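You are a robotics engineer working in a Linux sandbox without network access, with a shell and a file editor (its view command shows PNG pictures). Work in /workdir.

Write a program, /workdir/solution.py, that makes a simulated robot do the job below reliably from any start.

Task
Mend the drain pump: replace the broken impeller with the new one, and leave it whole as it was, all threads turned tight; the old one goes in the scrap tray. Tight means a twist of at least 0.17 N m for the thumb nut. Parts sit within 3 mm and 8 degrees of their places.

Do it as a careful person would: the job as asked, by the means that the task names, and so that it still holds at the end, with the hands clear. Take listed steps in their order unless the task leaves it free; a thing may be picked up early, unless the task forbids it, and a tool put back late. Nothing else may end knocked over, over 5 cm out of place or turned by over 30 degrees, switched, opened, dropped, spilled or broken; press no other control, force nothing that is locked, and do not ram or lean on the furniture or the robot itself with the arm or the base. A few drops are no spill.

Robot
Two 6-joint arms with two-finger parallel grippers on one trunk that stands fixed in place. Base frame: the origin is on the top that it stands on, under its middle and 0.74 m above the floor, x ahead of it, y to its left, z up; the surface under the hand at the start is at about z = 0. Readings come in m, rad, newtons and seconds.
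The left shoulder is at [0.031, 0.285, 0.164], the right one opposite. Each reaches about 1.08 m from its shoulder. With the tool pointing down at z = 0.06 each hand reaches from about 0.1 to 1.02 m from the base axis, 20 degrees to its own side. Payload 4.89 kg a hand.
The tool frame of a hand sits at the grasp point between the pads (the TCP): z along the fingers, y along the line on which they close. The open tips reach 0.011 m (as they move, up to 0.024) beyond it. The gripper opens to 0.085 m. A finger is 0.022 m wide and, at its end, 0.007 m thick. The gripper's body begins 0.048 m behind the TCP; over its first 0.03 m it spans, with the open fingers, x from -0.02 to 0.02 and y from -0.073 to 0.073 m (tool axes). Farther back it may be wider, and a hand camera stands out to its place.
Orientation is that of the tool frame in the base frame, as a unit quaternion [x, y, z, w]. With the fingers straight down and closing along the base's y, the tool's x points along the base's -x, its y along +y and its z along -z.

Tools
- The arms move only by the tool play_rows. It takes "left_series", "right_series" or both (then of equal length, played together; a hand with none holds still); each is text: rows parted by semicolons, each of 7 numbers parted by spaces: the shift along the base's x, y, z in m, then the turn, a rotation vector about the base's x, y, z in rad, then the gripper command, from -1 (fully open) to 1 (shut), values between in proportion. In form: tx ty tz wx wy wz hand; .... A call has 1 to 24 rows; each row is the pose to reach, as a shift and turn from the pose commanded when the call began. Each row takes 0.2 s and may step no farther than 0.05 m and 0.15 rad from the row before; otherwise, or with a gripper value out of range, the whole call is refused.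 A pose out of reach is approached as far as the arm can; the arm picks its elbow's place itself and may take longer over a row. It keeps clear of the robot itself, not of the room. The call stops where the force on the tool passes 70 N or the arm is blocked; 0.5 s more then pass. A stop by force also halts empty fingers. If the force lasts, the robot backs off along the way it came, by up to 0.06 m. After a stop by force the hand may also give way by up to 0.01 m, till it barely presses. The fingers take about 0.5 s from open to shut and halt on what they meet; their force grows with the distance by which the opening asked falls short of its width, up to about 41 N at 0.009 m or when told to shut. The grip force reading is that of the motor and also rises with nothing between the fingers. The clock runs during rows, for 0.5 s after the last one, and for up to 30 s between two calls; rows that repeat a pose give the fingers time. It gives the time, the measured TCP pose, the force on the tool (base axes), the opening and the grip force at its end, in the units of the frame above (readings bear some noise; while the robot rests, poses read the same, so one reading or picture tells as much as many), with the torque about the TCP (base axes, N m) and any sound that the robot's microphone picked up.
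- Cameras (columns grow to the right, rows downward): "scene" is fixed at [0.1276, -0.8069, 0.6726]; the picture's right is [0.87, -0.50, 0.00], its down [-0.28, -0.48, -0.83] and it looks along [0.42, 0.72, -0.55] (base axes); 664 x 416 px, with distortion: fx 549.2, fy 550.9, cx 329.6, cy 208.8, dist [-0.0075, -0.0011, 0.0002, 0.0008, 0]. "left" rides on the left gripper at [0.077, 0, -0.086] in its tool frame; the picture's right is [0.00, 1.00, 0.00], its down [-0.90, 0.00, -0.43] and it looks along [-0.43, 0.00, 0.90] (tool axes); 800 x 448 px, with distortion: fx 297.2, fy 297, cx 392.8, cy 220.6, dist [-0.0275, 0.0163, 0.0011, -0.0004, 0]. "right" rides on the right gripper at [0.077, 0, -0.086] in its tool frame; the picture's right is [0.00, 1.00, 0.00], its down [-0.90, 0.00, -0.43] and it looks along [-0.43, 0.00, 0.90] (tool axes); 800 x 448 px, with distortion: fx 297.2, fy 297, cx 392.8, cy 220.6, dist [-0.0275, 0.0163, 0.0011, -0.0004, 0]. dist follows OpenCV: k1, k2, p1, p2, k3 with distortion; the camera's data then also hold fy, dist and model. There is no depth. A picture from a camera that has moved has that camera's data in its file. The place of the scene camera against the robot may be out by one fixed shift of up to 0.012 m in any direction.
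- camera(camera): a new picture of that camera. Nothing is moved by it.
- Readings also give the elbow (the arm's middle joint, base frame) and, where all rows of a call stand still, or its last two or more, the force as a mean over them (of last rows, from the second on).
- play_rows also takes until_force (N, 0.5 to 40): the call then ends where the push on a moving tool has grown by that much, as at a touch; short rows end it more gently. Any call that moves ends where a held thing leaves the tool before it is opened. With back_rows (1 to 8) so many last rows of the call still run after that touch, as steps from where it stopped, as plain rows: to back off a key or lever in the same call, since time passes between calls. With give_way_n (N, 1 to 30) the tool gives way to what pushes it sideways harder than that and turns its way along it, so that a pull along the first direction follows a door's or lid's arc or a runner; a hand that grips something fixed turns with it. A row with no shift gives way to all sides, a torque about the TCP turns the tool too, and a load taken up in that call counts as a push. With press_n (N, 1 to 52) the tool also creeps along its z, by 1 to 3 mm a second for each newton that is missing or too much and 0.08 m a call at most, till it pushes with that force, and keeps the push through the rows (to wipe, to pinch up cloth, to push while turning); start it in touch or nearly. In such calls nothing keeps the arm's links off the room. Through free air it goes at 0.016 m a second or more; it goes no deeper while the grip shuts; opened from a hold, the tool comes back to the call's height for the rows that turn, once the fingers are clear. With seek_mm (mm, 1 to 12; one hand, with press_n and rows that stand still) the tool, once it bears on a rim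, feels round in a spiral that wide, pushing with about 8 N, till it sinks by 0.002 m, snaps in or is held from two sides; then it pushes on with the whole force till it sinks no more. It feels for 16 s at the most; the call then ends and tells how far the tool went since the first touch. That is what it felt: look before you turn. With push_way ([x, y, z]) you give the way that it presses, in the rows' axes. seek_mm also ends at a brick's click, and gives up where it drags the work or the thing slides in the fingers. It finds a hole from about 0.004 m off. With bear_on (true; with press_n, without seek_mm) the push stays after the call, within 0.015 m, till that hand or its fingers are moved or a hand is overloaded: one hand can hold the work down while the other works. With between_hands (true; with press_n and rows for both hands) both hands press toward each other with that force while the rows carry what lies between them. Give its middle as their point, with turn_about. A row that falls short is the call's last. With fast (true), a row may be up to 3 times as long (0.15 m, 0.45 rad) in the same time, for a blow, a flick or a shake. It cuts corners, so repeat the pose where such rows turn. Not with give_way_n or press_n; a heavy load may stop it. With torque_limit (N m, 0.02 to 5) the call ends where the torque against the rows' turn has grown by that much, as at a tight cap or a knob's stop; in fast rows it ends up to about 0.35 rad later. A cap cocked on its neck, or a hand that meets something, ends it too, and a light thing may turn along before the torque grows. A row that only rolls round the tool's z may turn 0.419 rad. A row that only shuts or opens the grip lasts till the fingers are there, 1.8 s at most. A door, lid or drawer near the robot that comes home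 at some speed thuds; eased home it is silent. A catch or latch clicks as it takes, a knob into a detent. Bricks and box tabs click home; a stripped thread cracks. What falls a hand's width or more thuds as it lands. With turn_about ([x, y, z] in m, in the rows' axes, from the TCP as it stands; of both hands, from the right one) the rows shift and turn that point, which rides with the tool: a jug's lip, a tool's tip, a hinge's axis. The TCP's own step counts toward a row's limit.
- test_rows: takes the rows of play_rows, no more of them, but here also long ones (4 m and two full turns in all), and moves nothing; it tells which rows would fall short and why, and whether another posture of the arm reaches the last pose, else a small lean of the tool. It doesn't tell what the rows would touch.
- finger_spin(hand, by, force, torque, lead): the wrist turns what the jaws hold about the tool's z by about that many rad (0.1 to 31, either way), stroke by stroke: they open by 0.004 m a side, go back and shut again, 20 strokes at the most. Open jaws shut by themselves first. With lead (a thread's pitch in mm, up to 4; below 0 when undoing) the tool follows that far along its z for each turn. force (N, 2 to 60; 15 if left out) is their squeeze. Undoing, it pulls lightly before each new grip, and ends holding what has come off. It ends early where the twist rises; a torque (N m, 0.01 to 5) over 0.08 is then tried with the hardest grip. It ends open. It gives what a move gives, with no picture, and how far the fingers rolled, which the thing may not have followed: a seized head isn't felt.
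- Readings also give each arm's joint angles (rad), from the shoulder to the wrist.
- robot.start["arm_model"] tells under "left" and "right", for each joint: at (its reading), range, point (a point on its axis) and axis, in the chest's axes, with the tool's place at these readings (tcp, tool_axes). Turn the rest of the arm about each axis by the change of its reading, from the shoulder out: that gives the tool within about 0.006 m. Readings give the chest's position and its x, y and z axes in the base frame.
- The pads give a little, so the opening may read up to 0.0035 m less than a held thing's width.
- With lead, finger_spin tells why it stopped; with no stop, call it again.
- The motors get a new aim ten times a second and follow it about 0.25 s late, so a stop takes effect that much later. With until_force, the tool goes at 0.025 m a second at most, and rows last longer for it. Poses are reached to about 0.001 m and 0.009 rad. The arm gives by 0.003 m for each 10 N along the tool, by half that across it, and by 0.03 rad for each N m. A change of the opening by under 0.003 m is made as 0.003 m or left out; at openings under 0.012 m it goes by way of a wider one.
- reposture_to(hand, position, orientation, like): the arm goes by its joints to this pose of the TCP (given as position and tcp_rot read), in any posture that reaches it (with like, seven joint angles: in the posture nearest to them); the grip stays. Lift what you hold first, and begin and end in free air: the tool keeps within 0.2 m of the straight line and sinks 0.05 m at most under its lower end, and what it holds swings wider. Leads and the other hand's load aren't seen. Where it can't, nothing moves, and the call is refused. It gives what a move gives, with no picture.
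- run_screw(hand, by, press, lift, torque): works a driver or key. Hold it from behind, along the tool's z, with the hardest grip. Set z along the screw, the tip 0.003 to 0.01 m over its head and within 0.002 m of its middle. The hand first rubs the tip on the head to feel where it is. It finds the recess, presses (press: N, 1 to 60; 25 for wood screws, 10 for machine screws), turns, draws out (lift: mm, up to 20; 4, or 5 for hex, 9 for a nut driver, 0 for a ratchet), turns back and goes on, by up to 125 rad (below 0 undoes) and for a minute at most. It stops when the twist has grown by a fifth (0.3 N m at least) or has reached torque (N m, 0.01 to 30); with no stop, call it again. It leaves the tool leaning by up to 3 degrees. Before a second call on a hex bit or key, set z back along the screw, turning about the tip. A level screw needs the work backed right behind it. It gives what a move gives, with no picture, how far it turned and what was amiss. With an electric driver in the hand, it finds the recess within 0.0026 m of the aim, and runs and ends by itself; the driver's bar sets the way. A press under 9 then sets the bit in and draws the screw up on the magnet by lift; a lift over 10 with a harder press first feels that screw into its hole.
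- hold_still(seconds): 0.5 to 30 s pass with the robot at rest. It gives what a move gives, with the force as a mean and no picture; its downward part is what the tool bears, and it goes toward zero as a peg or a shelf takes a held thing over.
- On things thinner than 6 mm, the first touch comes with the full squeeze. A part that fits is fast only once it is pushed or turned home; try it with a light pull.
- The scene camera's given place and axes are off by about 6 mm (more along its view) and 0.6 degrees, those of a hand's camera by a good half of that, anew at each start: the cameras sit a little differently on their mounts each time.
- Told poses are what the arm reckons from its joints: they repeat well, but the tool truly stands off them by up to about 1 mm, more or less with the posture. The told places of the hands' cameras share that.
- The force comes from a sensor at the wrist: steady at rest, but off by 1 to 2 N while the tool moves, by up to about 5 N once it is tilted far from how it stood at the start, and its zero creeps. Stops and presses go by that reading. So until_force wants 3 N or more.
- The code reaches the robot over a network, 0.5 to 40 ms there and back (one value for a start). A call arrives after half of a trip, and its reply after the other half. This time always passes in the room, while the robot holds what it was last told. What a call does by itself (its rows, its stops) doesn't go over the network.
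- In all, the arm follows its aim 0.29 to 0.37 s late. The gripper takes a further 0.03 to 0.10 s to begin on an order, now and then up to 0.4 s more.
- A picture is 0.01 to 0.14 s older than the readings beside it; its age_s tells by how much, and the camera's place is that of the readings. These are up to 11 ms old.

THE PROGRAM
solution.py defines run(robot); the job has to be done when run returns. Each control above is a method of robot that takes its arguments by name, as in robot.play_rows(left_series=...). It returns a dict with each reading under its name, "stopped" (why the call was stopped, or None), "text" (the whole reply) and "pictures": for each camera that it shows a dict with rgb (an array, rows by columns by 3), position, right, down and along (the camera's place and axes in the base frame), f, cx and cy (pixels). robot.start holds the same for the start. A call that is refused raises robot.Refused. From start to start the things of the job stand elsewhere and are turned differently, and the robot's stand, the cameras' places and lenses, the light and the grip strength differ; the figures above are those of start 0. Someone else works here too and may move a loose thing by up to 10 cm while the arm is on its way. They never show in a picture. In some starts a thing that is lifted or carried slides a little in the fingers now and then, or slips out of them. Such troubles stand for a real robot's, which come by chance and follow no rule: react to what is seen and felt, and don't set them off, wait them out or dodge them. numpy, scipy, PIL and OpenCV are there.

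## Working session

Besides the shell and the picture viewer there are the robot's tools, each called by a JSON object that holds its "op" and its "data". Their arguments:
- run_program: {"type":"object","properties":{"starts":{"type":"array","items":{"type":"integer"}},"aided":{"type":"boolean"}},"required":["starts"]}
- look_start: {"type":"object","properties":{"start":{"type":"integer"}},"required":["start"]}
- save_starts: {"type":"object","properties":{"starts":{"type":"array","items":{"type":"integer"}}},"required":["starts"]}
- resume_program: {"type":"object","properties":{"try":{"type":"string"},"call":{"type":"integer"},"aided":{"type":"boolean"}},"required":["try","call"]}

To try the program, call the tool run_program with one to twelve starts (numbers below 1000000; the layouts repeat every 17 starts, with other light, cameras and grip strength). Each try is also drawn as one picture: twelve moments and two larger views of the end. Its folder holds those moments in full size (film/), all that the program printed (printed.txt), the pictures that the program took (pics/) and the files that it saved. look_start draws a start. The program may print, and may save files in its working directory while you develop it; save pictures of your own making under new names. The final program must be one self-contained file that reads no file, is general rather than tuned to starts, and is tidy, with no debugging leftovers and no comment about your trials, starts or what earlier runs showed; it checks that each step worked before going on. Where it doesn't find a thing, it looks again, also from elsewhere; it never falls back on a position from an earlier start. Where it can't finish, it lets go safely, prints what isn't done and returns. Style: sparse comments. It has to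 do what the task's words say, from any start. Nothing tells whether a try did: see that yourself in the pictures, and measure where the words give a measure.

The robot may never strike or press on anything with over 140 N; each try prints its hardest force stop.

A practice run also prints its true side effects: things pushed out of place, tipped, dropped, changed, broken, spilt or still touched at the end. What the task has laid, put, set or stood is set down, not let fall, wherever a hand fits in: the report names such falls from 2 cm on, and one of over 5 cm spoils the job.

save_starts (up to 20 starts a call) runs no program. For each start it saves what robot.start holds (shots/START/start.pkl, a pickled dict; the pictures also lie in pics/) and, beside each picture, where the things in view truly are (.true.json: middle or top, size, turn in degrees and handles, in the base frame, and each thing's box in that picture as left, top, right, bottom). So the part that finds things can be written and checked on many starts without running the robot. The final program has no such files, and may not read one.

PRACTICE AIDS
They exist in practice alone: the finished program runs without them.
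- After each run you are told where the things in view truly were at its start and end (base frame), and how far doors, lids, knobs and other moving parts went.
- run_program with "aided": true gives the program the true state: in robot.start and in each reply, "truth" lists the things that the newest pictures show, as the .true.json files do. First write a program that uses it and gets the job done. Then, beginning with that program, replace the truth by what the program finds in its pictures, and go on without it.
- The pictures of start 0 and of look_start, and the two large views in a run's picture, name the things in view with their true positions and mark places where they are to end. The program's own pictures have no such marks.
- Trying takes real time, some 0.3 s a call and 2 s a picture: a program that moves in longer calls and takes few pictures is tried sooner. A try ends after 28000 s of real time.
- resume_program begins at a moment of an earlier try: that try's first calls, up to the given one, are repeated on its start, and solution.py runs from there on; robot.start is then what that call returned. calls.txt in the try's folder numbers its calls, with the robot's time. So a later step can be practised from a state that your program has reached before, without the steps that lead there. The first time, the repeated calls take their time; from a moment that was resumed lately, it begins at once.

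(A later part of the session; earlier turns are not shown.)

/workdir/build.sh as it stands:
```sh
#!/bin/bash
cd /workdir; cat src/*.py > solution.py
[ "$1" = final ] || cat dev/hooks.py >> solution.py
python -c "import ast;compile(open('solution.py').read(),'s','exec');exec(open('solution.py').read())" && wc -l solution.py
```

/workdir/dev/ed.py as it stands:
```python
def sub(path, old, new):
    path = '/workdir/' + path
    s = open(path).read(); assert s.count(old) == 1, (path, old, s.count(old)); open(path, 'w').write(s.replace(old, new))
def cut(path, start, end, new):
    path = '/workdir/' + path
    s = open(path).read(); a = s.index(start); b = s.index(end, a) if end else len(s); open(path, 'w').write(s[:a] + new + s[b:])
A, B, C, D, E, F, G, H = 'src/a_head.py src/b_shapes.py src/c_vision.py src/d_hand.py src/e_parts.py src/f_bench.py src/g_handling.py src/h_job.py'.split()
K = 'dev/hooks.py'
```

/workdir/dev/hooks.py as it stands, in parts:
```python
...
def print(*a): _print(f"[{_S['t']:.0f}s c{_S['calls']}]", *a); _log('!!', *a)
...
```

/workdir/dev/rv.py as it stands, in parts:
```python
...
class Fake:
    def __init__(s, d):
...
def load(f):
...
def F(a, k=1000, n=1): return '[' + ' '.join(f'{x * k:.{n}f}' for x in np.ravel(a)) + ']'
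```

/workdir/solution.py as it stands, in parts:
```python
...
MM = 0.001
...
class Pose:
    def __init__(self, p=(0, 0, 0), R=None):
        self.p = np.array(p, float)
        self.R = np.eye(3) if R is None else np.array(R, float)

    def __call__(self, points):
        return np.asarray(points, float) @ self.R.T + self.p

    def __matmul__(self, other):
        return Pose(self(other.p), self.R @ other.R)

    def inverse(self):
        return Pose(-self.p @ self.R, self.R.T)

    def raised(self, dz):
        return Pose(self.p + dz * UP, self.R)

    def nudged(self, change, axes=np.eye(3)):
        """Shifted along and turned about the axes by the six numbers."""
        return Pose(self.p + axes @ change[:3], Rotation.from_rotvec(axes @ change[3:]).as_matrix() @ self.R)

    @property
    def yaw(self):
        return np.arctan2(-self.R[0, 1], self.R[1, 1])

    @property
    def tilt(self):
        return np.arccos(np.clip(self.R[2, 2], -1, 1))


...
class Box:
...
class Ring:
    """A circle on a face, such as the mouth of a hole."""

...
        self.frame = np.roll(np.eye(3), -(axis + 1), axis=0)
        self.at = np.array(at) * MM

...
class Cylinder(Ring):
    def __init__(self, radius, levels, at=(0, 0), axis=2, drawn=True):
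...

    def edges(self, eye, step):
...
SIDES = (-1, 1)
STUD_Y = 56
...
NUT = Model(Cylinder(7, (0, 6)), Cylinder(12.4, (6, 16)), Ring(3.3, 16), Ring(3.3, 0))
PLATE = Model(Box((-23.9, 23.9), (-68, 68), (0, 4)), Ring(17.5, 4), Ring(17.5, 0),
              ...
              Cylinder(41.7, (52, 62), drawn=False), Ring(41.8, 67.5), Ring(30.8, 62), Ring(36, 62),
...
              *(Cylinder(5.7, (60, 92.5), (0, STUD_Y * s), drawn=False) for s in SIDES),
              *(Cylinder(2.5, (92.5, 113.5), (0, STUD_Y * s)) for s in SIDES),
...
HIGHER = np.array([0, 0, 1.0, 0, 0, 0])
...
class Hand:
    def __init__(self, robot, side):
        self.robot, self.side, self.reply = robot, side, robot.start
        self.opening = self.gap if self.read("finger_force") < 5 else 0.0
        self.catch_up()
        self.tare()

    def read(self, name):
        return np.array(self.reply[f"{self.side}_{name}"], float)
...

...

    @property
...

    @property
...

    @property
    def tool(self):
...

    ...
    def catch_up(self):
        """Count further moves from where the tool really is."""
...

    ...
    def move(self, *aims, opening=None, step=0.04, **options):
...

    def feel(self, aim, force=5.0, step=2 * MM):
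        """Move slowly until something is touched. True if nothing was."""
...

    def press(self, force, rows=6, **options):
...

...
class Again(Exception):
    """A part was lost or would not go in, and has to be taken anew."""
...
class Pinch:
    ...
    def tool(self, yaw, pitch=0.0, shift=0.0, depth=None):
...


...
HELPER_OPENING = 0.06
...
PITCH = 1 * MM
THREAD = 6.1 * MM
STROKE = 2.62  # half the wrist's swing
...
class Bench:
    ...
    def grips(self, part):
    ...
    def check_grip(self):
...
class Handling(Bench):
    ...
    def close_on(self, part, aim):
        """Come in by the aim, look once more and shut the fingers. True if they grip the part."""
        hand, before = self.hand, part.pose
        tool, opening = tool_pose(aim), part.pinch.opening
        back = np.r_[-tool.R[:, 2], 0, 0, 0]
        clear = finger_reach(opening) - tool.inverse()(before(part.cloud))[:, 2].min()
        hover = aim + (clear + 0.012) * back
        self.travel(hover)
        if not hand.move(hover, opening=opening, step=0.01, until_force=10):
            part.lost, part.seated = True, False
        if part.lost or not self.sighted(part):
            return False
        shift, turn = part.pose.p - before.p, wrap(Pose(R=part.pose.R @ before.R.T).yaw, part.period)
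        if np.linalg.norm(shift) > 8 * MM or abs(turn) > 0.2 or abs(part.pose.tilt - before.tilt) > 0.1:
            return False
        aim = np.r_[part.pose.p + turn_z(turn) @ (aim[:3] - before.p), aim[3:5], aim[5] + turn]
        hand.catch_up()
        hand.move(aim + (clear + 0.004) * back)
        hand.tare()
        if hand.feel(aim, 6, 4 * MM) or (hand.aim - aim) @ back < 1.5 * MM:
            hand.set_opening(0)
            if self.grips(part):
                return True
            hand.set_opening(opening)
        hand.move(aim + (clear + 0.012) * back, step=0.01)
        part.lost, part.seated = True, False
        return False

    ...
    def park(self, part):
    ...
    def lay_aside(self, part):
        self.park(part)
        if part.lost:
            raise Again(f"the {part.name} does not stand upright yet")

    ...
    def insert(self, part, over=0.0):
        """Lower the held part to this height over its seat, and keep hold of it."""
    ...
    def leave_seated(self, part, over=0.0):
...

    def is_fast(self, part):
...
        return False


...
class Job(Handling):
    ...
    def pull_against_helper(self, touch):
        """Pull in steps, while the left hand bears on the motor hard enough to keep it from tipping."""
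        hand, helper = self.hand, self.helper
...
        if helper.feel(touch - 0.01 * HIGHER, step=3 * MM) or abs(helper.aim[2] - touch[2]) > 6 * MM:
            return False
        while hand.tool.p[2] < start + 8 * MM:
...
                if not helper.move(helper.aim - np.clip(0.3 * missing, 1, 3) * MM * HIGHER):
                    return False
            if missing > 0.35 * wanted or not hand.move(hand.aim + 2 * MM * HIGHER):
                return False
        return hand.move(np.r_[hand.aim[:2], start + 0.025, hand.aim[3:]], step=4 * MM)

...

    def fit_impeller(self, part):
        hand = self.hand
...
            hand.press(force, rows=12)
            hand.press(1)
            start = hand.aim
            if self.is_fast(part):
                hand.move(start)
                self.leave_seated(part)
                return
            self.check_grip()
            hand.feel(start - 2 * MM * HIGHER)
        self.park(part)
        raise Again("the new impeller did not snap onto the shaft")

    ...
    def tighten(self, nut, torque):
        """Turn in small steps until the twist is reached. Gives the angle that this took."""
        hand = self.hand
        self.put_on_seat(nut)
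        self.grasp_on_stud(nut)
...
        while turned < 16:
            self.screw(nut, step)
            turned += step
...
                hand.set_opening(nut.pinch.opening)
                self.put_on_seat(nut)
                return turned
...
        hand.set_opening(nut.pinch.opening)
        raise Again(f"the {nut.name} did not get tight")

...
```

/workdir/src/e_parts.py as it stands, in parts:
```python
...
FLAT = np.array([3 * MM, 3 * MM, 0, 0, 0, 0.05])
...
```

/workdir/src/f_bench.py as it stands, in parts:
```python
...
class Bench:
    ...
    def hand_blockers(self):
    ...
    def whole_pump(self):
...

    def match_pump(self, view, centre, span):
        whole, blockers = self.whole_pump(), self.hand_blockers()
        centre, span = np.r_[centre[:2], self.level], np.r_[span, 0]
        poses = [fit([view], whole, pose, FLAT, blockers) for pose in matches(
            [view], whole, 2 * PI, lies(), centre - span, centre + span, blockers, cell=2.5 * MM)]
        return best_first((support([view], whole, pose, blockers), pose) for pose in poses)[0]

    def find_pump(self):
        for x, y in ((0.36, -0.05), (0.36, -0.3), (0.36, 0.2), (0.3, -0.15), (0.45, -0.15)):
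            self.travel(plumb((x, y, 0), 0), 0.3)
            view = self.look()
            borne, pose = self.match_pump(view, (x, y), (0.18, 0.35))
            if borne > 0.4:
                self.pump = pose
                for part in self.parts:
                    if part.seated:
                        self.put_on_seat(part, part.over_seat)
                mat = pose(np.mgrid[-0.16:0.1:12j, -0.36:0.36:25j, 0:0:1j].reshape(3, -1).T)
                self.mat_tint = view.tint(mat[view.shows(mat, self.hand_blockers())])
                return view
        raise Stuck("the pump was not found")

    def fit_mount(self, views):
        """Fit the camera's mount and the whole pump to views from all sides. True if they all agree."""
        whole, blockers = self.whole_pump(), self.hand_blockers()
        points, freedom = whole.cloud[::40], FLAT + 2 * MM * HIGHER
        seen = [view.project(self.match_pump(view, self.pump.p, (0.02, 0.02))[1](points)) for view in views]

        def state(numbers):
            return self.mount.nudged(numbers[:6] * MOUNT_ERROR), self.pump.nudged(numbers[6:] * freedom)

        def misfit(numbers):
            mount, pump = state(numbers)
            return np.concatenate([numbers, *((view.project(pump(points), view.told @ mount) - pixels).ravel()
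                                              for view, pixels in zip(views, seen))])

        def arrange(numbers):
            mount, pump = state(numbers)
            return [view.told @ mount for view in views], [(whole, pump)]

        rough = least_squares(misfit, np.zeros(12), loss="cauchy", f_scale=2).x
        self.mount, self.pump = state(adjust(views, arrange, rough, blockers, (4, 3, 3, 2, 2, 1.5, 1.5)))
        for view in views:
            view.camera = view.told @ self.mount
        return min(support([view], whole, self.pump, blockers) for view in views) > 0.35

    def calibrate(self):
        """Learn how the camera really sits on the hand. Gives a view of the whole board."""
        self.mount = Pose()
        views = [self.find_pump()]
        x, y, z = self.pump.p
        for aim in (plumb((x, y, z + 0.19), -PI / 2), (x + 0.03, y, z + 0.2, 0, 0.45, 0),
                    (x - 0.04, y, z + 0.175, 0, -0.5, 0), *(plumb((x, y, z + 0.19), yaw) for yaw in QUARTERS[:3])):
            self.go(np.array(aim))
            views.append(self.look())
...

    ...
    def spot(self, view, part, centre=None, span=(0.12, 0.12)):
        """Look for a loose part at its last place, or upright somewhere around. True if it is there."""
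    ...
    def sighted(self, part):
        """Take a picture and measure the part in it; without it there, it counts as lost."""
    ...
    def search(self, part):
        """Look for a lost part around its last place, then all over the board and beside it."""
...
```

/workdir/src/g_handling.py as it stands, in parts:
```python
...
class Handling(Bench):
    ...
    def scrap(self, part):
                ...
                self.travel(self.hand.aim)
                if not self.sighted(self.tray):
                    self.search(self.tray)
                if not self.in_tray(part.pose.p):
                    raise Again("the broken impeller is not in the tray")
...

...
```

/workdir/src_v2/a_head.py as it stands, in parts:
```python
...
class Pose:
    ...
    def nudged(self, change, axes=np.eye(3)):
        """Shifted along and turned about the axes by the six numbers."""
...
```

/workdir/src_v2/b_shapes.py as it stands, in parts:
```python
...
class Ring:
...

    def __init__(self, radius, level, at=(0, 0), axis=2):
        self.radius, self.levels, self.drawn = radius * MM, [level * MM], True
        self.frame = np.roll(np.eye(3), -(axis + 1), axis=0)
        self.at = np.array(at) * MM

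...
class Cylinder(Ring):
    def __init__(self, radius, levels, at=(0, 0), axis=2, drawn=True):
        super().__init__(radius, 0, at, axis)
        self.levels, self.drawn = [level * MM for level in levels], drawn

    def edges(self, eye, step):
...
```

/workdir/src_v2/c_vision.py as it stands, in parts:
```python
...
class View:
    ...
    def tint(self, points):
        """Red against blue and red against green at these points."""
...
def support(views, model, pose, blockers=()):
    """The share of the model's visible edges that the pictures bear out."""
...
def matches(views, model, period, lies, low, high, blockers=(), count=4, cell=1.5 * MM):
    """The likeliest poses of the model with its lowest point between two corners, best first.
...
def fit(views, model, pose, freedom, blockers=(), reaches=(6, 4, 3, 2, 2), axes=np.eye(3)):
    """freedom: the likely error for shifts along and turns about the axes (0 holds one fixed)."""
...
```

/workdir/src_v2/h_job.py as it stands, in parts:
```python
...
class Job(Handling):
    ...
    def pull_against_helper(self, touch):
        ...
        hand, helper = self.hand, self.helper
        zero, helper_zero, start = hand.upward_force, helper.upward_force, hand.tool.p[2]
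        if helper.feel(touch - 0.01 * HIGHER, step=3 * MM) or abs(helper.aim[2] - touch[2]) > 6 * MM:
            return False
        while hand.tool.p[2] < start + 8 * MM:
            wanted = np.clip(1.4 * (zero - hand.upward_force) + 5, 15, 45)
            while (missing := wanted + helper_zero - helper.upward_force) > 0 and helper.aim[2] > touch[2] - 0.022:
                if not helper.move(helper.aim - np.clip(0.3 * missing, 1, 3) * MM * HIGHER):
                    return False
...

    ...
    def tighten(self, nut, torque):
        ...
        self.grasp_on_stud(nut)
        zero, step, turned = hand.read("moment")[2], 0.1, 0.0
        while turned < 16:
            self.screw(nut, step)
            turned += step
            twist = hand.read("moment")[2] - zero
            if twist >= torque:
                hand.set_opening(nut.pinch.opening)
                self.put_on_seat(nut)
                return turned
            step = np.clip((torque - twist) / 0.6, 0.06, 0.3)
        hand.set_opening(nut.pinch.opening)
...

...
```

```bash
cd /workdir && cat > /tmp/e.py <<'EOF'
exec(open('/workdir/dev/ed.py').read())
# the shaft belongs to the motor
sub(B, '''    def __init__(self, radius, level, at=(0, 0), axis=2):
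        self.radius, self.levels, self.drawn = radius * MM, [level * MM], True
''', '''    def __init__(self, radius, level, at=(0, 0), axis=2, drawn=True):
        self.radius, self.levels, self.drawn = radius * MM, [level * MM], drawn
''')
sub(B, '''        super().__init__(radius, 0, at, axis)
        self.levels, self.drawn = [level * MM for level in levels], drawn
''', '''        super().__init__(radius, 0, at, axis, drawn)
        self.levels = [level * MM for level in levels]
''')
sub(B, '''              Box((-10, 10), (-68, 68), (54.3, 60.3)),
''', '''              Box((-10, 10), (-68, 68), (54.3, 60.3)), Ring(3, SHAFT_TOP, drawn=False),
''')
sub(B, 'STUD_Y = 56\n', 'STUD_Y = 56\nSHAFT_TOP = 79\n')
# forces against a zero taken in free air
sub(D, '''        self.catch_up()

    def read(self, name):''', '''        self.catch_up()
        self.tare()

    def read(self, name):''')
sub(D, '''    @property
    def upward_force(self):
        return self.read("ft_force")[2]
''', '''    def tare(self):
        """Take the zero of push and twist; the hand has to rest in free air."""
        self.zero = self.read("ft_force")[2], self.read("moment")[2]

    @property
    def push(self):
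        """How hard the tool bears down; below zero it pulls up."""
        return self.read("ft_force")[2] - self.zero[0]

    @property
    def twist(self):
        return self.read("moment")[2] - self.zero[1]
''')
sub(G, '''        hand.move(aim + (clear + 0.004) * back)
        if hand.feel''', '''        hand.move(aim + (clear + 0.004) * back)
        hand.tare()
        if hand.feel''')
cut(G, '    def is_fast(self, part):', None, '''    def is_fast(self, part):
        """Try the gripped part with a light pull, read at rest."""
        for _ in range(7):
            self.hand.move(self.hand.aim + MM * HIGHER)
            if self.hand.push < -3.5:
                return self.grips(part)
        return False
''')
sub(H, '''        zero, helper_zero, start = hand.upward_force, helper.upward_force, hand.tool.p[2]
''', '''        start = hand.tool.p[2]
        helper.tare()
''')
sub(H, '''            wanted = np.clip(1.4 * (zero - hand.upward_force) + 5, 15, 45)
            while (missing := wanted + helper_zero - helper.upward_force) > 0 and helper.aim[2] > touch[2] - 0.022:
''', '''            wanted = np.clip(5 - 1.4 * hand.push, 15, 45)
            while (missing := wanted - helper.push) > 0 and helper.aim[2] > touch[2] - 0.022:
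''')
cut(H, '    def fit_impeller', '        self.park(part)\n        raise Again("the new impeller did not snap', '''    def fit_impeller(self, part):
        hand = self.hand
        self.insert(part, SNAP)
        for force in (48, 52, 52):
            hand.press(force, rows=12)
            hand.press(1)
            start = hand.aim
            if self.is_fast(part):
                hand.move(start)
                self.leave_seated(part)
                return
            self.check_grip()
            hand.feel(start - 2 * MM * HIGHER)
''')
sub(E, 'PITCH = 1 * MM\n', 'SNAP = 3.5 * MM  # the impeller slides onto the shaft to about here, then has to be pressed\nPITCH = 1 * MM\n')
sub(H, '''        zero, step, turned = hand.read("moment")[2], 0.1, 0.0
''', '''        step, turned = 0.1, 0.0
''')
sub(H, '''            twist = hand.read("moment")[2] - zero
            if twist >= torque:
''', '''            if hand.twist >= torque:
''')
sub(H, 'step = np.clip((torque - twist) / 0.6, 0.06, 0.3)', 'step = np.clip((torque - hand.twist) / 0.6, 0.07, 0.2)')
EOF
python /tmp/e.py && ./build.sh && grep -n "upward_force" solution.py; cat dev/rv.py | head -40; grep -n "fit_mount" runs/028_start110/log.txt | cut -c1-200
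```

```text
1607 solution.py
# helpers to replay saved views with the current sources
import sys, pickle, glob
for f in sorted(glob.glob('/workdir/src/*.py')): exec(compile(open(f).read(), f, 'exec'))
_vt = open('/workdir/dev/vt.py').read(); exec(_vt[_vt.index('def draw'):_vt.index('def six')])
class Fake:
    def __init__(s, d):
        hq = Rotation.from_matrix(d['helper'][1]).as_quat()
        s.start = {'right_position': d['p'], 'right_tcp_rot': d['q'], 'right_finger_gap': d['gap'], 'right_finger_force': 0, 'right_joint angles': [0.6] + [0] * 6,
                   'left_position': d['helper'][0], 'left_tcp_rot': hq, 'left_finger_gap': d['helper'][2], 'left_finger_force': 0, 'left_joint angles': [0] * 7}
def load(f):
    d = pickle.load(open(f, 'rb')); job = Job(Fake(d))
    job.mount, job.mat_tint = Pose(*d['mount']), d['mat']; job.pump = d['pump'] and Pose(*d['pump'])
    for p in job.parts:
        if p.name in d['parts']:
            t = d['parts'][p.name]; p.pose, p.seated, p.lost = Pose(*t[:2]), t[2], len(t) > 3 and t[3]
            p.over_seat = t[4] if len(t) > 3 else float(p.seated and p in job.nuts) * max(0, (job.pump.inverse() @ p.pose).p[2] - p.seat.p[2])
        if d['held'] and d['held'][0] == p.name: job.held, p.in_hand = p, Pose(*d['held'][1:])
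    rgb = cv2.imread(f[:-3] + 'png')[..., ::-1].copy()
    v = View(dict(d['pic'], rgb=rgb), job.hand.tool, d['gap'], job.mount); v.raw, v.d = rgb, d
    return job, v
def F(a, k=1000, n=1): return '[' + ' '.join(f'{x * k:.{n}f}' for x in np.ravel(a)) + ']'
21:[29s c18]  = fit_mount  -> False sup [0.75, 0.73, 0.72, 0.71, 0.69, 0.53, 0.48, 0.4] [393.8 -70.3 2.4] yaw -0.0 tilt 0.0 
44:[63s c37]  = fit_mount  -> True sup [0.76, 0.76, 0.75, 0.73, 0.72, 0.71, 0.7, 0.68] [393.7 -70.3 8.6] yaw 0.3 tilt 0.0 
```

```bash
cd /workdir && sed -i "s/s.start = {'right_position'/s.start = {'right_ft_force': [0] * 3, 'left_ft_force': [0] * 3, 'right_moment': [0] * 3, 'left_moment': [0] * 3, 'right_position'/" dev/rv.py && cat > dev/cal.py <<'EOF'
exec(open('/workdir/dev/rv.py').read())
for arg in sys.argv[1:]:
    run,first=(arg+':1').split(':')[:2]; first=int(first)
    vs=[load(f'/workdir/runs/{run}/v{n:03d}.pkl') for n in range(first,first+7)]
    job=vs[-1][0]; views=[v for _,v in vs]; whole=job.whole_pump()
    print(run,'start',F(job.pump.p),'each:',*[f'{s:.2f}{F(p.p[:2]-job.pump.p[:2],n=0)}{np.degrees(p.yaw):.0f}' for s,p in (job.match_pump(v,job.pump.p,(.02,.02)) for v in views)])
    ok=job.fit_mount(views)
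    print('   ',ok,F(job.pump.p),F(job.mount.p),F(Rotation.from_matrix(job.mount.R).as_rotvec(),57.3,2),[round(float(support([v],whole,job.pump)),2) for v in views],flush=True)
EOF
python dev/cal.py 028_start110 028_start110:8 028_start103
```

```text
028_start110 start [391.1 -73.6 9.0] each: 0.53[0 -1]-0 0.48[-2 4]0 0.40[1 -3]2 0.26[-7 0]-2 0.38[0 -2]0 0.36[10 3]2 0.34[6 8]1
    False [393.8 -70.3 2.3] [4.9 1.2 -2.0] [0.10 -0.12 -0.04] [0.69, 0.71, 0.33, 0.38, 0.73, 0.75, 0.73]
028_start110 start [392.7 -74.5 2.4] each: 0.68[0 -0]0 0.60[-3 4]0 0.70[-3 -0]-0 0.68[4 -0]-0 0.61[1 -0]-0 0.59[5 4]0 0.56[2 9]-0
    True [393.7 -70.3 8.6] [4.5 3.5 -7.8] [-0.02 0.01 -0.24] [0.68, 0.72, 0.76, 0.76, 0.73, 0.75, 0.71]
028_start103 start [388.6 -70.5 9.0] each: 0.49[0 -0]0 0.45[5 8]0 0.55[0 0]0 0.27[-7 1]-2 0.36[1 -0]0 0.44[8 -5]-179 0.37[10 3]-1
    True [394.2 -69.3 8.6] [1.8 5.1 -4.5] [-0.15 -0.04 0.09] [0.63, 0.71, 0.72, 0.72, 0.66, 0.71, 0.66]
```

```bash
cd /workdir && cat > /tmp/e.py <<'EOF'
exec(open('/workdir/dev/ed.py').read())
sub(F, '''    def match_pump(self, view, centre, span):
        whole, blockers = self.whole_pump(), self.hand_blockers()
        centre, span = np.r_[centre[:2], self.level], np.r_[span, 0]
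        poses = [fit([view], whole, pose, FLAT, blockers) for pose in matches(
''', '''    def match_pump(self, view, centre, span):
        whole, blockers = self.whole_pump(), self.hand_blockers()
        centre, freedom = np.r_[centre[:2], self.level], FLAT + span[2] * HIGHER
        poses = [fit([view], whole, pose, freedom, blockers) for pose in matches(
''')
sub(F, 'self.match_pump(view, (x, y), (0.18, 0.35))', 'self.match_pump(view, (x, y), (0.18, 0.35, 0))')
sub(F, 'self.match_pump(view, self.pump.p, (0.02, 0.02))', 'self.match_pump(view, self.pump.p, (0.025, 0.025, 0.011))')
sub(F, '''        self.mount = Pose()
        views''', '''        self.mount, self.pump = Pose(), None
        views''')
EOF
python /tmp/e.py && cat > dev/cal.py <<'EOF'
exec(open('/workdir/dev/rv.py').read())
import time
rng=np.random.default_rng(int(sys.argv[1]))
for run in sys.argv[2:]:
  for extra in (0,1):
    vs=[load(f'/workdir/runs/{run}/v{n:03d}.pkl') for n in range(1,8)]
    job=vs[-1][0]; views=[v for _,v in vs]; whole=job.whole_pump(); err=Pose()
    if extra:   # a mount that is 1.5 times as far off as this one
        err=Pose().nudged(-0.5*np.r_[m0.p,Rotation.from_matrix(m0.R).as_rotvec()]+rng.normal(size=6)*np.repeat([.001,.003],3))
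        for v in views: v.told=v.told@err; v.camera=v.told
        job.pump=None; b,job.pump=job.match_pump(views[0],(.36,-.05),(.18,.35,0))
    t=time.time(); ok=job.fit_mount(views); m0=job.mount; s=[support([v],whole,job.pump) for v in views]
    print(run[4:] if not extra else f'  x1.5 first {b:.2f}',ok,F(job.pump.p[2]),F(m0.p),f'min {min(s):.2f} {time.time()-t:.0f}s',end='\n' if extra else '',flush=True)
EOF
(python dev/cal.py 1 028_start10{0,1,2,3,4,5} 024_start{1,2,3,6} > /tmp/c1 & python dev/cal.py 2 028_start1{06,07,08,09,10,11} 024_start{7,9,11,13} > /tmp/c2; wait); cat /tmp/c1 /tmp/c2
```

```text
start100 True [7.9] [1.9 -2.7 -3.6] min 0.67 4s  x1.5 first 0.61 True [7.9] [2.5 -4.8 -5.7] min 0.67 4s
start101 True [8.1] [1.1 -2.4 2.7] min 0.68 4s  x1.5 first 0.64 True [8.1] [2.2 -4.1 3.7] min 0.68 4s
start102 True [8.3] [-0.5 2.9 0.9] min 0.71 4s  x1.5 first 0.74 True [8.3] [-0.0 4.5 1.8] min 0.71 4s
start103 True [8.6] [1.8 5.1 -4.5] min 0.63 4s  x1.5 first 0.42 True [8.6] [3.5 7.9 -6.8] min 0.63 5s
start104 True [8.8] [-1.6 2.0 5.5] min 0.71 4s  x1.5 first 0.66 True [8.8] [0.3 4.9 8.5] min 0.71 4s
start105 True [8.4] [4.3 -0.9 2.2] min 0.68 5s  x1.5 first 0.67 True [8.4] [4.3 -0.2 3.7] min 0.68 4s
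start1 True [8.6] [1.9 3.5 -3.1] min 0.69 4s  x1.5 first 0.52 True [8.6] [3.4 6.9 -4.9] min 0.69 5s
start2 True [8.7] [-0.1 -2.0 5.7] min 0.69 4s  x1.5 first 0.58 True [8.7] [-0.1 -2.1 8.7] min 0.69 4s
start3 True [8.9] [0.7 2.3 -4.1] min 0.68 4s  x1.5 first 0.53 True [8.9] [0.5 2.5 -6.5] min 0.68 4s
start6 True [8.9] [1.1 3.3 -2.1] min 0.70 4s  x1.5 first 0.56 True [8.9] [0.8 6.0 -4.1] min 0.70 4s
start106 True [9.0] [-2.0 -3.4 -6.5] min 0.71 4s  x1.5 first 0.65 True [9.0] [-3.1 -4.6 -9.4] min 0.71 4s
start107 True [8.7] [1.7 -0.7 1.1] min 0.69 4s  x1.5 first 0.71 True [8.7] [2.9 -1.8 1.4] min 0.69 4s
start108 True [8.7] [-2.7 1.9 -0.0] min 0.68 4s  x1.5 first 0.68 True [8.7] [-3.7 3.6 -0.5] min 0.68 4s
start109 True [8.0] [-0.9 0.8 -1.6] min 0.58 4s  x1.5 first 0.57 True [8.0] [-1.4 2.0 -3.3] min 0.57 4s
start110 True [8.7] [4.9 3.9 -7.7] min 0.69 4s  x1.5 first 0.42 True [8.7] [8.3 5.1 -13.6] min 0.69 4s
start111 True [8.0] [2.7 3.3 -2.9] min 0.69 4s  x1.5 first 0.52 True [8.0] [3.3 4.8 -5.4] min 0.69 4s
start7 True [8.9] [1.8 3.1 -2.5] min 0.65 4s  x1.5 first 0.62 True [8.9] [2.9 3.8 -2.6] min 0.65 5s
start9 True [8.4] [-0.2 -0.6 4.2] min 0.68 4s  x1.5 first 0.63 True [8.4] [0.6 0.2 6.9] min 0.68 4s
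start11 True [7.9] [0.5 -0.9 2.3] min 0.66 4s  x1.5 first 0.68 True [7.9] [2.6 -2.6 2.4] min 0.65 4s
start13 True [8.5] [0.2 -2.6 0.6] min 0.69 4s  x1.5 first 0.74 True [8.5] [0.2 -4.8 -1.4] min 0.69 4s
```

```bash
cd /workdir && cat > dev/tray.py <<'EOF'
exec(open('/workdir/dev/rv.py').read())
import re
for d in sorted(glob.glob('/workdir/runs/02[348]_start*')):
    on=False; last=None
    for l in open(d+'/log.txt'):
        if '> scrap' in l: on=True
        m=re.search(r'LOOK v(\d+)',l)
        if on and m: last=int(m[1])
        if on and '> grasp' in l: break
    job,v=load(f'{d}/v{last:03d}.pkl'); job.spot(v,job.tray); p=job.old; before=p.pose
    ok=job.spot(v,p)
    print(d[14:],ok,f'{support([v],p.model,p.pose,job.blockers(p)):.2f}',F(p.pose.p-before.p,n=0),np.round(v.tint(p.pose(p.face))-job.mat_tint,2),end=' | ' if d[-1] in '02468' else '\n')
EOF
python dev/tray.py
```

```text
023_start4 True 0.65 [-0 -0 0] [0.55 0.28] | 023_start8 True 0.60 [-0 0 0] [0.48 0.23] | 024_start1 True 0.70 [-1 -0 0] [0.47 0.24]
024_start11 True 0.64 [-1 0 0] [0.56 0.27]
024_start13 True 0.74 [1 0 0] [0.51 0.24]
024_start2 True 0.72 [-0 -1 0] [0.58 0.3 ] | 024_start3 True 0.72 [0 -1 0] [0.52 0.25]
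024_start6 True 0.72 [-1 -0 0] [0.46 0.23] | 024_start7 True 0.64 [-1 0 0] [0.48 0.23]
024_start9 True 0.71 [-1 -0 0] [0.53 0.25]
028_start100 True 0.67 [0 -0 0] [0.49 0.23] | 028_start101 True 0.68 [-0 -0 0] [0.48 0.24]
028_start102 True 0.73 [0 -0 0] [0.5  0.23] | 028_start103 True 0.62 [-2 0 0] [0.54 0.26]
028_start104 True 0.73 [0 -0 0] [0.54 0.28] | 028_start105 True 0.74 [-1 -0 0] [0.62 0.31]
028_start106 True 0.72 [0 -0 0] [0.61 0.31] | 028_start107 True 0.72 [-1 -0 0] [0.49 0.25]
028_start108 True 0.65 [-1 0 0] [0.47 0.24] | 028_start109 True 0.68 [-2 -0 0] [0.61 0.31]
028_start110 True 0.71 [0 0 0] [0.52 0.25] | 028_start111 True 0.74 [-2 -0 0] [0.51 0.25]
```

```bash
cd /workdir && cat > /tmp/e.py <<'EOF'
exec(open('/workdir/dev/ed.py').read())
sub(G, '''                if not self.sighted(self.tray):
                    self.search(self.tray)
''', '''                for thing in (self.tray, part):
                    if not self.sighted(thing):
                        self.search(thing)
''')
sub(F, 'if borne > 0.4:', 'if borne > 0.33:')
EOF
python /tmp/e.py && awk 'length>120{print FILENAME": "FNR": "length}' src/*.py; ./build.sh
```

```text
1608 solution.py
```

{"op": "run_program", "data": {"starts": [112,113,114,115,116,117,118,119,120,121,122,123], "aided": false}}

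```text
start 112: the program ran to its end; ended at 842 s after 448 calls; force stops 0; side effects: none; picture: runs/030_start112/film.png
truly, at the start (base frame, m): pump housing middle [0.376, -0.07, 0.104], turned -90.0 degrees; clamp plate middle [0.394, -0.07, 0.111], turned -90.0 degrees; new impeller middle [0.357, 0.075, 0.022], turned -80.0 degrees; thumb nut middle [0.394, -0.014, 0.117], turned -90.0 degrees; thumb nut middle [0.394, -0.126, 0.117], turned -90.0 degrees; scrap tray top [0.434, -0.29, 0.013], turned -90.0 degrees; scrap tray middle [0.434, -0.29, 0.022], turned -90.0 degrees; pump leaflet middle [0.632, -0.07, 0.133], turned -90.0 degrees; pump motor middle [0.391, -0.07, 0.066], turned -90.0 degrees; pump board middle [0.364, -0.07, 0.009], turned -90.0 degrees
truly, at the end (base frame, m): pump housing middle [0.377, -0.071, 0.104], turned -91.0 degrees; clamp plate middle [0.394, -0.072, 0.111], turned -90.0 degrees; new impeller middle [0.395, -0.071, 0.086], turned 180.0 degrees; thumb nut middle [0.395, -0.015, 0.117], turned 66.0 degrees; thumb nut middle [0.395, -0.127, 0.117], turned 95.0 degrees; broken impeller middle [0.431, -0.29, 0.026], turned 179.0 degrees; scrap tray top [0.435, -0.29, 0.013], turned -90.0 degrees; pump motor middle [0.392, -0.071, 0.066], turned -90.0 degrees; pump board middle [0.365, -0.07, 0.009], turned -90.0 degrees; pump leaflet middle [0.632, -0.07, 0.133], turned -90.0 degrees; scrap tray middle [0.435, -0.29, 0.022], turned -90.0 degrees
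[840s c447] The pump is mended.

start 113: the program ran to its end; ended at 899 s after 479 calls; force stops 0; side effects: none; picture: runs/030_start113/film.png
truly, at the start (base frame, m): pump housing middle [0.376, -0.17, 0.104], turned -90.0 degrees; clamp plate middle [0.394, -0.17, 0.111], turned -90.0 degrees; new impeller middle [0.373, 0.037, 0.022], turned 28.0 degrees; thumb nut middle [0.394, -0.114, 0.117], turned -90.0 degrees; thumb nut middle [0.394, -0.226, 0.117], turned -90.0 degrees; scrap tray top [0.434, -0.39, 0.013], turned -90.0 degrees; pump leaflet middle [0.632, -0.17, 0.133], turned -90.0 degrees; scrap tray middle [0.434, -0.39, 0.022], turned -90.0 degrees; pump motor middle [0.391, -0.17, 0.066], turned -90.0 degrees; teal t-shirt middle [0.194, -0.687, 0.032], its own corners (two of the hem, then the upper outer ends) [[0.199, -0.766, 0.001], [0.191, -0.694, 0.001], [0.293, -0.638, 0.001], [0.118, -0.742, 0.001]], the middle of its top edge [0.217, -0.603, 0.005], 21% lying open; pump board middle [0.364, -0.17, 0.009], turned -90.0 degrees
truly, at the end (base frame, m): pump housing middle [0.375, -0.173, 0.104], turned -92.0 degrees; clamp plate middle [0.392, -0.172, 0.111], turned -90.0 degrees; new impeller middle [0.394, -0.171, 0.086], turned -91.0 degrees; thumb nut middle [0.394, -0.115, 0.117], turned 63.0 degrees; thumb nut middle [0.393, -0.227, 0.117], turned 95.0 degrees; broken impeller middle [0.431, -0.391, 0.026], turned -179.0 degrees; scrap tray top [0.434, -0.391, 0.013], turned -90.0 degrees; pump motor middle [0.391, -0.171, 0.066], turned -90.0 degrees; pump board middle [0.364, -0.171, 0.009], turned -90.0 degrees; pump leaflet middle [0.632, -0.17, 0.133], turned -90.0 degrees; scrap tray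 middle [0.434, -0.391, 0.022], turned -90.0 degrees
[279s c124] Trying again: the housing slipped from the fingers.
[898s c478] The pump is mended.

start 114: the program ran to its end; ended at 790 s after 454 calls; force stops 0; side effects: none; picture: runs/030_start114/film.png
truly, at the start (base frame, m): pump housing middle [0.376, -0.07, 0.104], turned -90.0 degrees; clamp plate middle [0.394, -0.07, 0.111], turned -90.0 degrees; new impeller middle [0.415, 0.182, 0.022], turned -103.0 degrees; thumb nut middle [0.394, -0.014, 0.117], turned -90.0 degrees; thumb nut middle [0.394, -0.126, 0.117], turned -90.0 degrees; scrap tray top [0.438, -0.208, 0.013], turned -168.0 degrees; scrap tray middle [0.438, -0.208, 0.022], turned -168.0 degrees; pump leaflet middle [0.632, -0.047, 0.133], turned -90.0 degrees; pump motor middle [0.391, -0.07, 0.066], turned -90.0 degrees; pump board middle [0.364, -0.07, 0.009], turned -90.0 degrees
truly, at the end (base frame, m): pump housing middle [0.377, -0.069, 0.104], turned -90.0 degrees; clamp plate middle [0.395, -0.069, 0.111], turned -90.0 degrees; new impeller middle [0.396, -0.069, 0.086], turned 90.0 degrees; thumb nut middle [0.396, -0.013, 0.117], turned 58.0 degrees; thumb nut middle [0.396, -0.125, 0.117], turned 98.0 degrees; broken impeller middle [0.439, -0.209, 0.026], turned -91.0 degrees; scrap tray top [0.439, -0.207, 0.013], turned -168.0 degrees; pump motor middle [0.393, -0.069, 0.066], turned -90.0 degrees; pump board middle [0.365, -0.069, 0.009], turned -90.0 degrees; pump leaflet middle [0.632, -0.047, 0.133], turned -90.0 degrees; scrap tray middle [0.439, -0.207, 0.022], turned -168.0 degrees
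[788s c453] The pump is mended.

start 115: the program ran to its end; ended at 829 s after 446 calls; force stops 0; side effects: none; picture: runs/030_start115/film.png
truly, at the start (base frame, m): pump housing middle [0.376, -0.12, 0.104], turned -90.0 degrees; clamp plate middle [0.394, -0.12, 0.111], turned -90.0 degrees; new impeller middle [0.361, 0.019, 0.022], turned -136.0 degrees; thumb nut middle [0.394, -0.064, 0.117], turned -90.0 degrees; thumb nut middle [0.394, -0.176, 0.117], turned -90.0 degrees; scrap tray top [0.434, -0.34, 0.013], turned -90.0 degrees; pump leaflet middle [0.632, -0.12, 0.133], turned -90.0 degrees; pump motor middle [0.391, -0.12, 0.066], turned -90.0 degrees; scrap tray middle [0.434, -0.34, 0.022], turned -90.0 degrees; pump board middle [0.364, -0.12, 0.009], turned -90.0 degrees
truly, at the end (base frame, m): pump housing middle [0.375, -0.118, 0.104], turned -90.0 degrees; clamp plate middle [0.392, -0.119, 0.111], turned -90.0 degrees; new impeller middle [0.393, -0.119, 0.086], turned -91.0 degrees; thumb nut middle [0.394, -0.063, 0.117], turned 72.0 degrees; thumb nut middle [0.393, -0.175, 0.117], turned 96.0 degrees; broken impeller middle [0.433, -0.341, 0.026], turned 179.0 degrees; scrap tray top [0.434, -0.34, 0.013], turned -90.0 degrees; pump motor middle [0.39, -0.119, 0.066], turned -90.0 degrees; pump board middle [0.364, -0.12, 0.009], turned -90.0 degrees; pump leaflet middle [0.632, -0.12, 0.133], turned -90.0 degrees; scrap tray middle [0.434, -0.34, 0.022], turned -90.0 degrees
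[827s c445] The pump is mended.

start 116: the program ran to its end; ended at 882 s after 489 calls; force stops 0; side effects: none; picture: runs/030_start116/film.png
truly, at the start (base frame, m): pump housing middle [0.376, -0.07, 0.104], turned -90.0 degrees; clamp plate middle [0.394, -0.07, 0.111], turned -90.0 degrees; new impeller middle [0.343, 0.045, 0.022], turned -155.0 degrees; thumb nut middle [0.394, -0.014, 0.117], turned -90.0 degrees; thumb nut middle [0.394, -0.126, 0.117], turned -90.0 degrees; broken impeller middle [0.394, -0.07, 0.086], turned -90.0 degrees; scrap tray top [0.434, -0.29, 0.013], turned -90.0 degrees; scrap tray middle [0.434, -0.29, 0.022], turned -90.0 degrees; pump leaflet middle [0.632, -0.07, 0.133], turned -90.0 degrees; pump motor middle [0.391, -0.07, 0.066], turned -90.0 degrees; teal t-shirt middle [0.195, -0.587, 0.032], its own corners (two of the hem, then the upper outer ends) [[0.199, -0.666, 0.001], [0.191, -0.594, 0.001], [0.293, -0.538, 0.001], [0.118, -0.642, 0.001]], the middle of its top edge [0.217, -0.503, 0.005], 21% lying open
truly, at the end (base frame, m): pump housing middle [0.377, -0.07, 0.104], turned -90.0 degrees; clamp plate middle [0.394, -0.07, 0.111], turned -90.0 degrees; new impeller middle [0.395, -0.071, 0.086], turned -91.0 degrees; thumb nut middle [0.395, -0.015, 0.117], turned 57.0 degrees; thumb nut middle [0.394, -0.127, 0.117], turned 81.0 degrees; broken impeller middle [0.43, -0.29, 0.026], turned 179.0 degrees; scrap tray top [0.434, -0.29, 0.013], turned -90.0 degrees; pump motor middle [0.392, -0.071, 0.066], turned -90.0 degrees; pump board middle [0.364, -0.07, 0.009], turned -90.0 degrees; pump leaflet middle [0.632, -0.07, 0.133], turned -90.0 degrees; scrap tray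 middle [0.434, -0.29, 0.022], turned -90.0 degrees
[881s c488] The pump is mended.

start 117: the program ran to its end; ended at 827 s after 444 calls; force stops 0; side effects: none; picture: runs/030_start117/film.png
truly, at the start (base frame, m): pump housing middle [0.376, -0.07, 0.104], turned -90.0 degrees; clamp plate middle [0.394, -0.07, 0.111], turned -90.0 degrees; new impeller middle [0.381, 0.109, 0.022], turned 104.0 degrees; thumb nut middle [0.394, -0.014, 0.117], turned -90.0 degrees; thumb nut middle [0.394, -0.126, 0.117], turned -90.0 degrees; broken impeller middle [0.394, -0.07, 0.086], turned -90.0 degrees; scrap tray top [0.388, -0.218, 0.013], turned -100.0 degrees; pump leaflet middle [0.632, -0.07, 0.133], turned -90.0 degrees; scrap tray middle [0.388, -0.218, 0.022], turned -100.0 degrees; pump motor middle [0.391, -0.07, 0.066], turned -90.0 degrees; pump board middle [0.364, -0.07, 0.009], turned -90.0 degrees
truly, at the end (base frame, m): pump housing middle [0.377, -0.069, 0.104], turned -91.0 degrees; clamp plate middle [0.393, -0.069, 0.111], turned -91.0 degrees; new impeller middle [0.394, -0.069, 0.086], turned -1.0 degrees; thumb nut middle [0.395, -0.013, 0.117], turned 123.0 degrees; thumb nut middle [0.394, -0.125, 0.117], turned 101.0 degrees; broken impeller middle [0.386, -0.216, 0.026], turned -149.0 degrees; scrap tray top [0.388, -0.217, 0.013], turned -100.0 degrees; pump motor middle [0.391, -0.069, 0.066], turned -91.0 degrees; pump board middle [0.364, -0.069, 0.009], turned -90.0 degrees; pump leaflet middle [0.632, -0.07, 0.133], turned -90.0 degrees; scrap tray middle [0.388, -0.217, 0.022], turned -100.0 degrees
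[825s c443] The pump is mended.

start 118: the program ran to its end; ended at 1078 s after 524 calls; force stops 0; side effects: none; picture: runs/030_start118/film.png
truly, at the start (base frame, m): pump housing middle [0.376, -0.07, 0.104], turned -90.0 degrees; clamp plate middle [0.394, -0.07, 0.111], turned -90.0 degrees; new impeller middle [0.375, 0.152, 0.022], turned -71.0 degrees; thumb nut middle [0.394, -0.014, 0.117], turned -90.0 degrees; thumb nut middle [0.394, -0.126, 0.117], turned -90.0 degrees; scrap tray top [0.434, -0.29, 0.013], turned -90.0 degrees; scrap tray middle [0.434, -0.29, 0.022], turned -90.0 degrees; pump leaflet middle [0.63, -0.051, 0.133], turned -91.0 degrees; pump motor middle [0.391, -0.07, 0.066], turned -90.0 degrees; pump board middle [0.364, -0.07, 0.009], turned -90.0 degrees
truly, at the end (base frame, m): pump housing middle [0.377, -0.072, 0.104], turned -91.0 degrees; clamp plate middle [0.394, -0.072, 0.111], turned -90.0 degrees; new impeller middle [0.395, -0.071, 0.086], turned 180.0 degrees; thumb nut middle [0.395, -0.015, 0.117], turned 80.0 degrees; thumb nut middle [0.395, -0.127, 0.117], turned 102.0 degrees; broken impeller middle [0.43, -0.291, 0.026], turned 180.0 degrees; scrap tray top [0.435, -0.291, 0.013], turned -90.0 degrees; pump motor middle [0.392, -0.071, 0.066], turned -90.0 degrees; pump board middle [0.365, -0.071, 0.009], turned -90.0 degrees; pump leaflet middle [0.63, -0.051, 0.133], turned -91.0 degrees; scrap tray middle [0.435, -0.291, 0.022], turned -90.0 degrees
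[226s c89] Trying again: the left thumb nut slipped from the fingers.
[310s c129] Trying again: the clamp plate slipped from the fingers.
[631s c285] Trying again: the housing slipped from the fingers.
[1076s c523] The pump is mended.

start 119: the program ran to its end; ended at 790 s after 438 calls; force stops 0; side effects: none; picture: runs/030_start119/film.png
truly, at the start (base frame, m): pump housing middle [0.376, -0.07, 0.104], turned -90.0 degrees; clamp plate middle [0.394, -0.07, 0.111], turned -90.0 degrees; new impeller middle [0.389, 0.116, 0.022], turned -21.0 degrees; thumb nut middle [0.394, -0.014, 0.117], turned -90.0 degrees; thumb nut middle [0.394, -0.126, 0.117], turned -90.0 degrees; scrap tray top [0.434, -0.29, 0.013], turned -90.0 degrees; pump motor middle [0.391, -0.07, 0.066], turned -90.0 degrees; pump leaflet middle [0.631, -0.095, 0.133], turned -89.0 degrees; scrap tray middle [0.434, -0.29, 0.022], turned -90.0 degrees; pump board middle [0.364, -0.07, 0.009], turned -90.0 degrees
truly, at the end (base frame, m): pump housing middle [0.377, -0.071, 0.104], turned -91.0 degrees; clamp plate middle [0.394, -0.071, 0.111], turned -91.0 degrees; new impeller middle [0.395, -0.071, 0.086], turned 180.0 degrees; thumb nut middle [0.395, -0.015, 0.117], turned 64.0 degrees; thumb nut middle [0.394, -0.127, 0.117], turned 98.0 degrees; broken impeller middle [0.433, -0.291, 0.026], turned 180.0 degrees; scrap tray top [0.434, -0.291, 0.013], turned -90.0 degrees; pump motor middle [0.392, -0.071, 0.066], turned -90.0 degrees; pump board middle [0.364, -0.071, 0.009], turned -90.0 degrees; pump leaflet middle [0.631, -0.095, 0.133], turned -89.0 degrees; scrap tray middle [0.434, -0.291, 0.022], turned -90.0 degrees
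[788s c437] The pump is mended.

start 120: the program ran to its end; ended at 819 s after 450 calls; force stops 0; side effects: none; picture: runs/030_start120/film.png
truly, at the start (base frame, m): pump housing middle [0.376, -0.07, 0.104], turned -90.0 degrees; clamp plate middle [0.394, -0.07, 0.111], turned -90.0 degrees; new impeller middle [0.329, 0.071, 0.022], turned 134.0 degrees; thumb nut middle [0.394, -0.014, 0.117], turned -90.0 degrees; thumb nut middle [0.394, -0.126, 0.117], turned -90.0 degrees; scrap tray top [0.434, -0.29, 0.013], turned -90.0 degrees; pump leaflet middle [0.633, -0.083, 0.133], turned -91.0 degrees; pump motor middle [0.391, -0.07, 0.066], turned -90.0 degrees; scrap tray middle [0.434, -0.29, 0.022], turned -90.0 degrees; pump board middle [0.364, -0.07, 0.009], turned -90.0 degrees
truly, at the end (base frame, m): pump housing middle [0.375, -0.07, 0.104], turned -90.0 degrees; clamp plate middle [0.393, -0.07, 0.111], turned -90.0 degrees; new impeller middle [0.394, -0.07, 0.086], turned 0.0 degrees; thumb nut middle [0.394, -0.014, 0.117], turned 54.0 degrees; thumb nut middle [0.393, -0.126, 0.117], turned 85.0 degrees; broken impeller middle [0.433, -0.291, 0.026], turned 179.0 degrees; scrap tray top [0.434, -0.29, 0.013], turned -90.0 degrees; pump motor middle [0.391, -0.07, 0.066], turned -90.0 degrees; pump board middle [0.364, -0.07, 0.009], turned -90.0 degrees; pump leaflet middle [0.633, -0.083, 0.133], turned -91.0 degrees; scrap tray middle [0.434, -0.29, 0.022], turned -90.0 degrees
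[818s c449] The pump is mended.

start 121: the program ran to its end; ended at 791 s after 446 calls; force stops 0; side effects: none; picture: runs/030_start121/film.png
truly, at the start (base frame, m): pump housing middle [0.376, -0.07, 0.104], turned -90.0 degrees; clamp plate middle [0.394, -0.07, 0.111], turned -90.0 degrees; new impeller middle [0.407, 0.197, 0.022], turned 55.0 degrees; thumb nut middle [0.394, -0.014, 0.117], turned -90.0 degrees; thumb nut middle [0.394, -0.126, 0.117], turned -90.0 degrees; scrap tray top [0.396, -0.216, 0.013], turned 173.0 degrees; pump leaflet middle [0.632, -0.101, 0.133], turned -89.0 degrees; pump motor middle [0.391, -0.07, 0.066], turned -90.0 degrees; scrap tray middle [0.396, -0.216, 0.022], turned 173.0 degrees; pump board middle [0.364, -0.07, 0.009], turned -90.0 degrees
truly, at the end (base frame, m): pump housing middle [0.375, -0.069, 0.104], turned -90.0 degrees; clamp plate middle [0.393, -0.069, 0.111], turned -90.0 degrees; new impeller middle [0.394, -0.069, 0.086], turned -90.0 degrees; thumb nut middle [0.394, -0.013, 0.117], turned 47.0 degrees; thumb nut middle [0.394, -0.125, 0.117], turned 100.0 degrees; broken impeller middle [0.396, -0.217, 0.026], turned -89.0 degrees; scrap tray top [0.396, -0.215, 0.013], turned 173.0 degrees; pump motor middle [0.391, -0.069, 0.066], turned -90.0 degrees; pump board middle [0.364, -0.069, 0.009], turned -90.0 degrees; pump leaflet middle [0.632, -0.101, 0.133], turned -89.0 degrees; scrap tray middle [0.396, -0.215, 0.022], turned 173.0 degrees
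[790s c445] The pump is mended.

start 122: the program ran to its end; ended at 836 s after 450 calls; force stops 0; side effects: none; picture: runs/030_start122/film.png
truly, at the start (base frame, m): pump housing middle [0.376, -0.07, 0.104], turned -90.0 degrees; clamp plate middle [0.394, -0.07, 0.111], turned -90.0 degrees; new impeller middle [0.429, 0.169, 0.022], turned -90.0 degrees; thumb nut middle [0.394, -0.014, 0.117], turned -90.0 degrees; thumb nut middle [0.394, -0.126, 0.117], turned -90.0 degrees; scrap tray top [0.434, -0.29, 0.013], turned -90.0 degrees; pump leaflet middle [0.632, -0.07, 0.133], turned -90.0 degrees; pump motor middle [0.391, -0.07, 0.066], turned -90.0 degrees; scrap tray middle [0.434, -0.29, 0.022], turned -90.0 degrees; pump board middle [0.364, -0.07, 0.009], turned -90.0 degrees
truly, at the end (base frame, m): pump housing middle [0.376, -0.069, 0.104], turned -90.0 degrees; clamp plate middle [0.394, -0.071, 0.111], turned -90.0 degrees; new impeller middle [0.395, -0.07, 0.086], turned 180.0 degrees; thumb nut middle [0.395, -0.014, 0.117], turned 66.0 degrees; thumb nut middle [0.395, -0.126, 0.117], turned 99.0 degrees; broken impeller middle [0.433, -0.288, 0.026], turned 180.0 degrees; scrap tray top [0.434, -0.29, 0.013], turned -90.0 degrees; pump motor middle [0.392, -0.07, 0.066], turned -90.0 degrees; pump board middle [0.364, -0.07, 0.009], turned -90.0 degrees; pump leaflet middle [0.632, -0.07, 0.133], turned -90.0 degrees; scrap tray middle [0.434, -0.29, 0.022], turned -90.0 degrees
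[834s c449] The pump is mended.

start 123: the program ran to its end; ended at 801 s after 439 calls; force stops 0; side effects: none; picture: runs/030_start123/film.png
truly, at the start (base frame, m): pump housing middle [0.376, -0.07, 0.104], turned -90.0 degrees; clamp plate middle [0.394, -0.07, 0.111], turned -90.0 degrees; new impeller middle [0.409, 0.082, 0.022], turned 43.0 degrees; thumb nut middle [0.394, -0.014, 0.117], turned -90.0 degrees; thumb nut middle [0.394, -0.126, 0.117], turned -90.0 degrees; scrap tray top [0.402, -0.206, 0.013], turned -173.0 degrees; pump leaflet middle [0.636, -0.033, 0.133], turned -90.0 degrees; pump motor middle [0.391, -0.07, 0.066], turned -90.0 degrees; scrap tray middle [0.402, -0.206, 0.022], turned -173.0 degrees; pump board middle [0.364, -0.07, 0.009], turned -90.0 degrees
truly, at the end (base frame, m): pump housing middle [0.376, -0.071, 0.104], turned -90.0 degrees; clamp plate middle [0.393, -0.072, 0.111], turned -91.0 degrees; new impeller middle [0.394, -0.071, 0.086], turned -90.0 degrees; thumb nut middle [0.395, -0.015, 0.117], turned 65.0 degrees; thumb nut middle [0.393, -0.127, 0.117], turned 101.0 degrees; broken impeller middle [0.403, -0.208, 0.026], turned -90.0 degrees; scrap tray top [0.402, -0.207, 0.013], turned -173.0 degrees; pump motor middle [0.391, -0.071, 0.066], turned -91.0 degrees; pump board middle [0.364, -0.071, 0.009], turned -90.0 degrees; scrap tray middle [0.402, -0.207, 0.022], turned -173.0 degrees; pump leaflet middle [0.636, -0.033, 0.133], turned -90.0 degrees
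[799s c438] The pump is mended.
```

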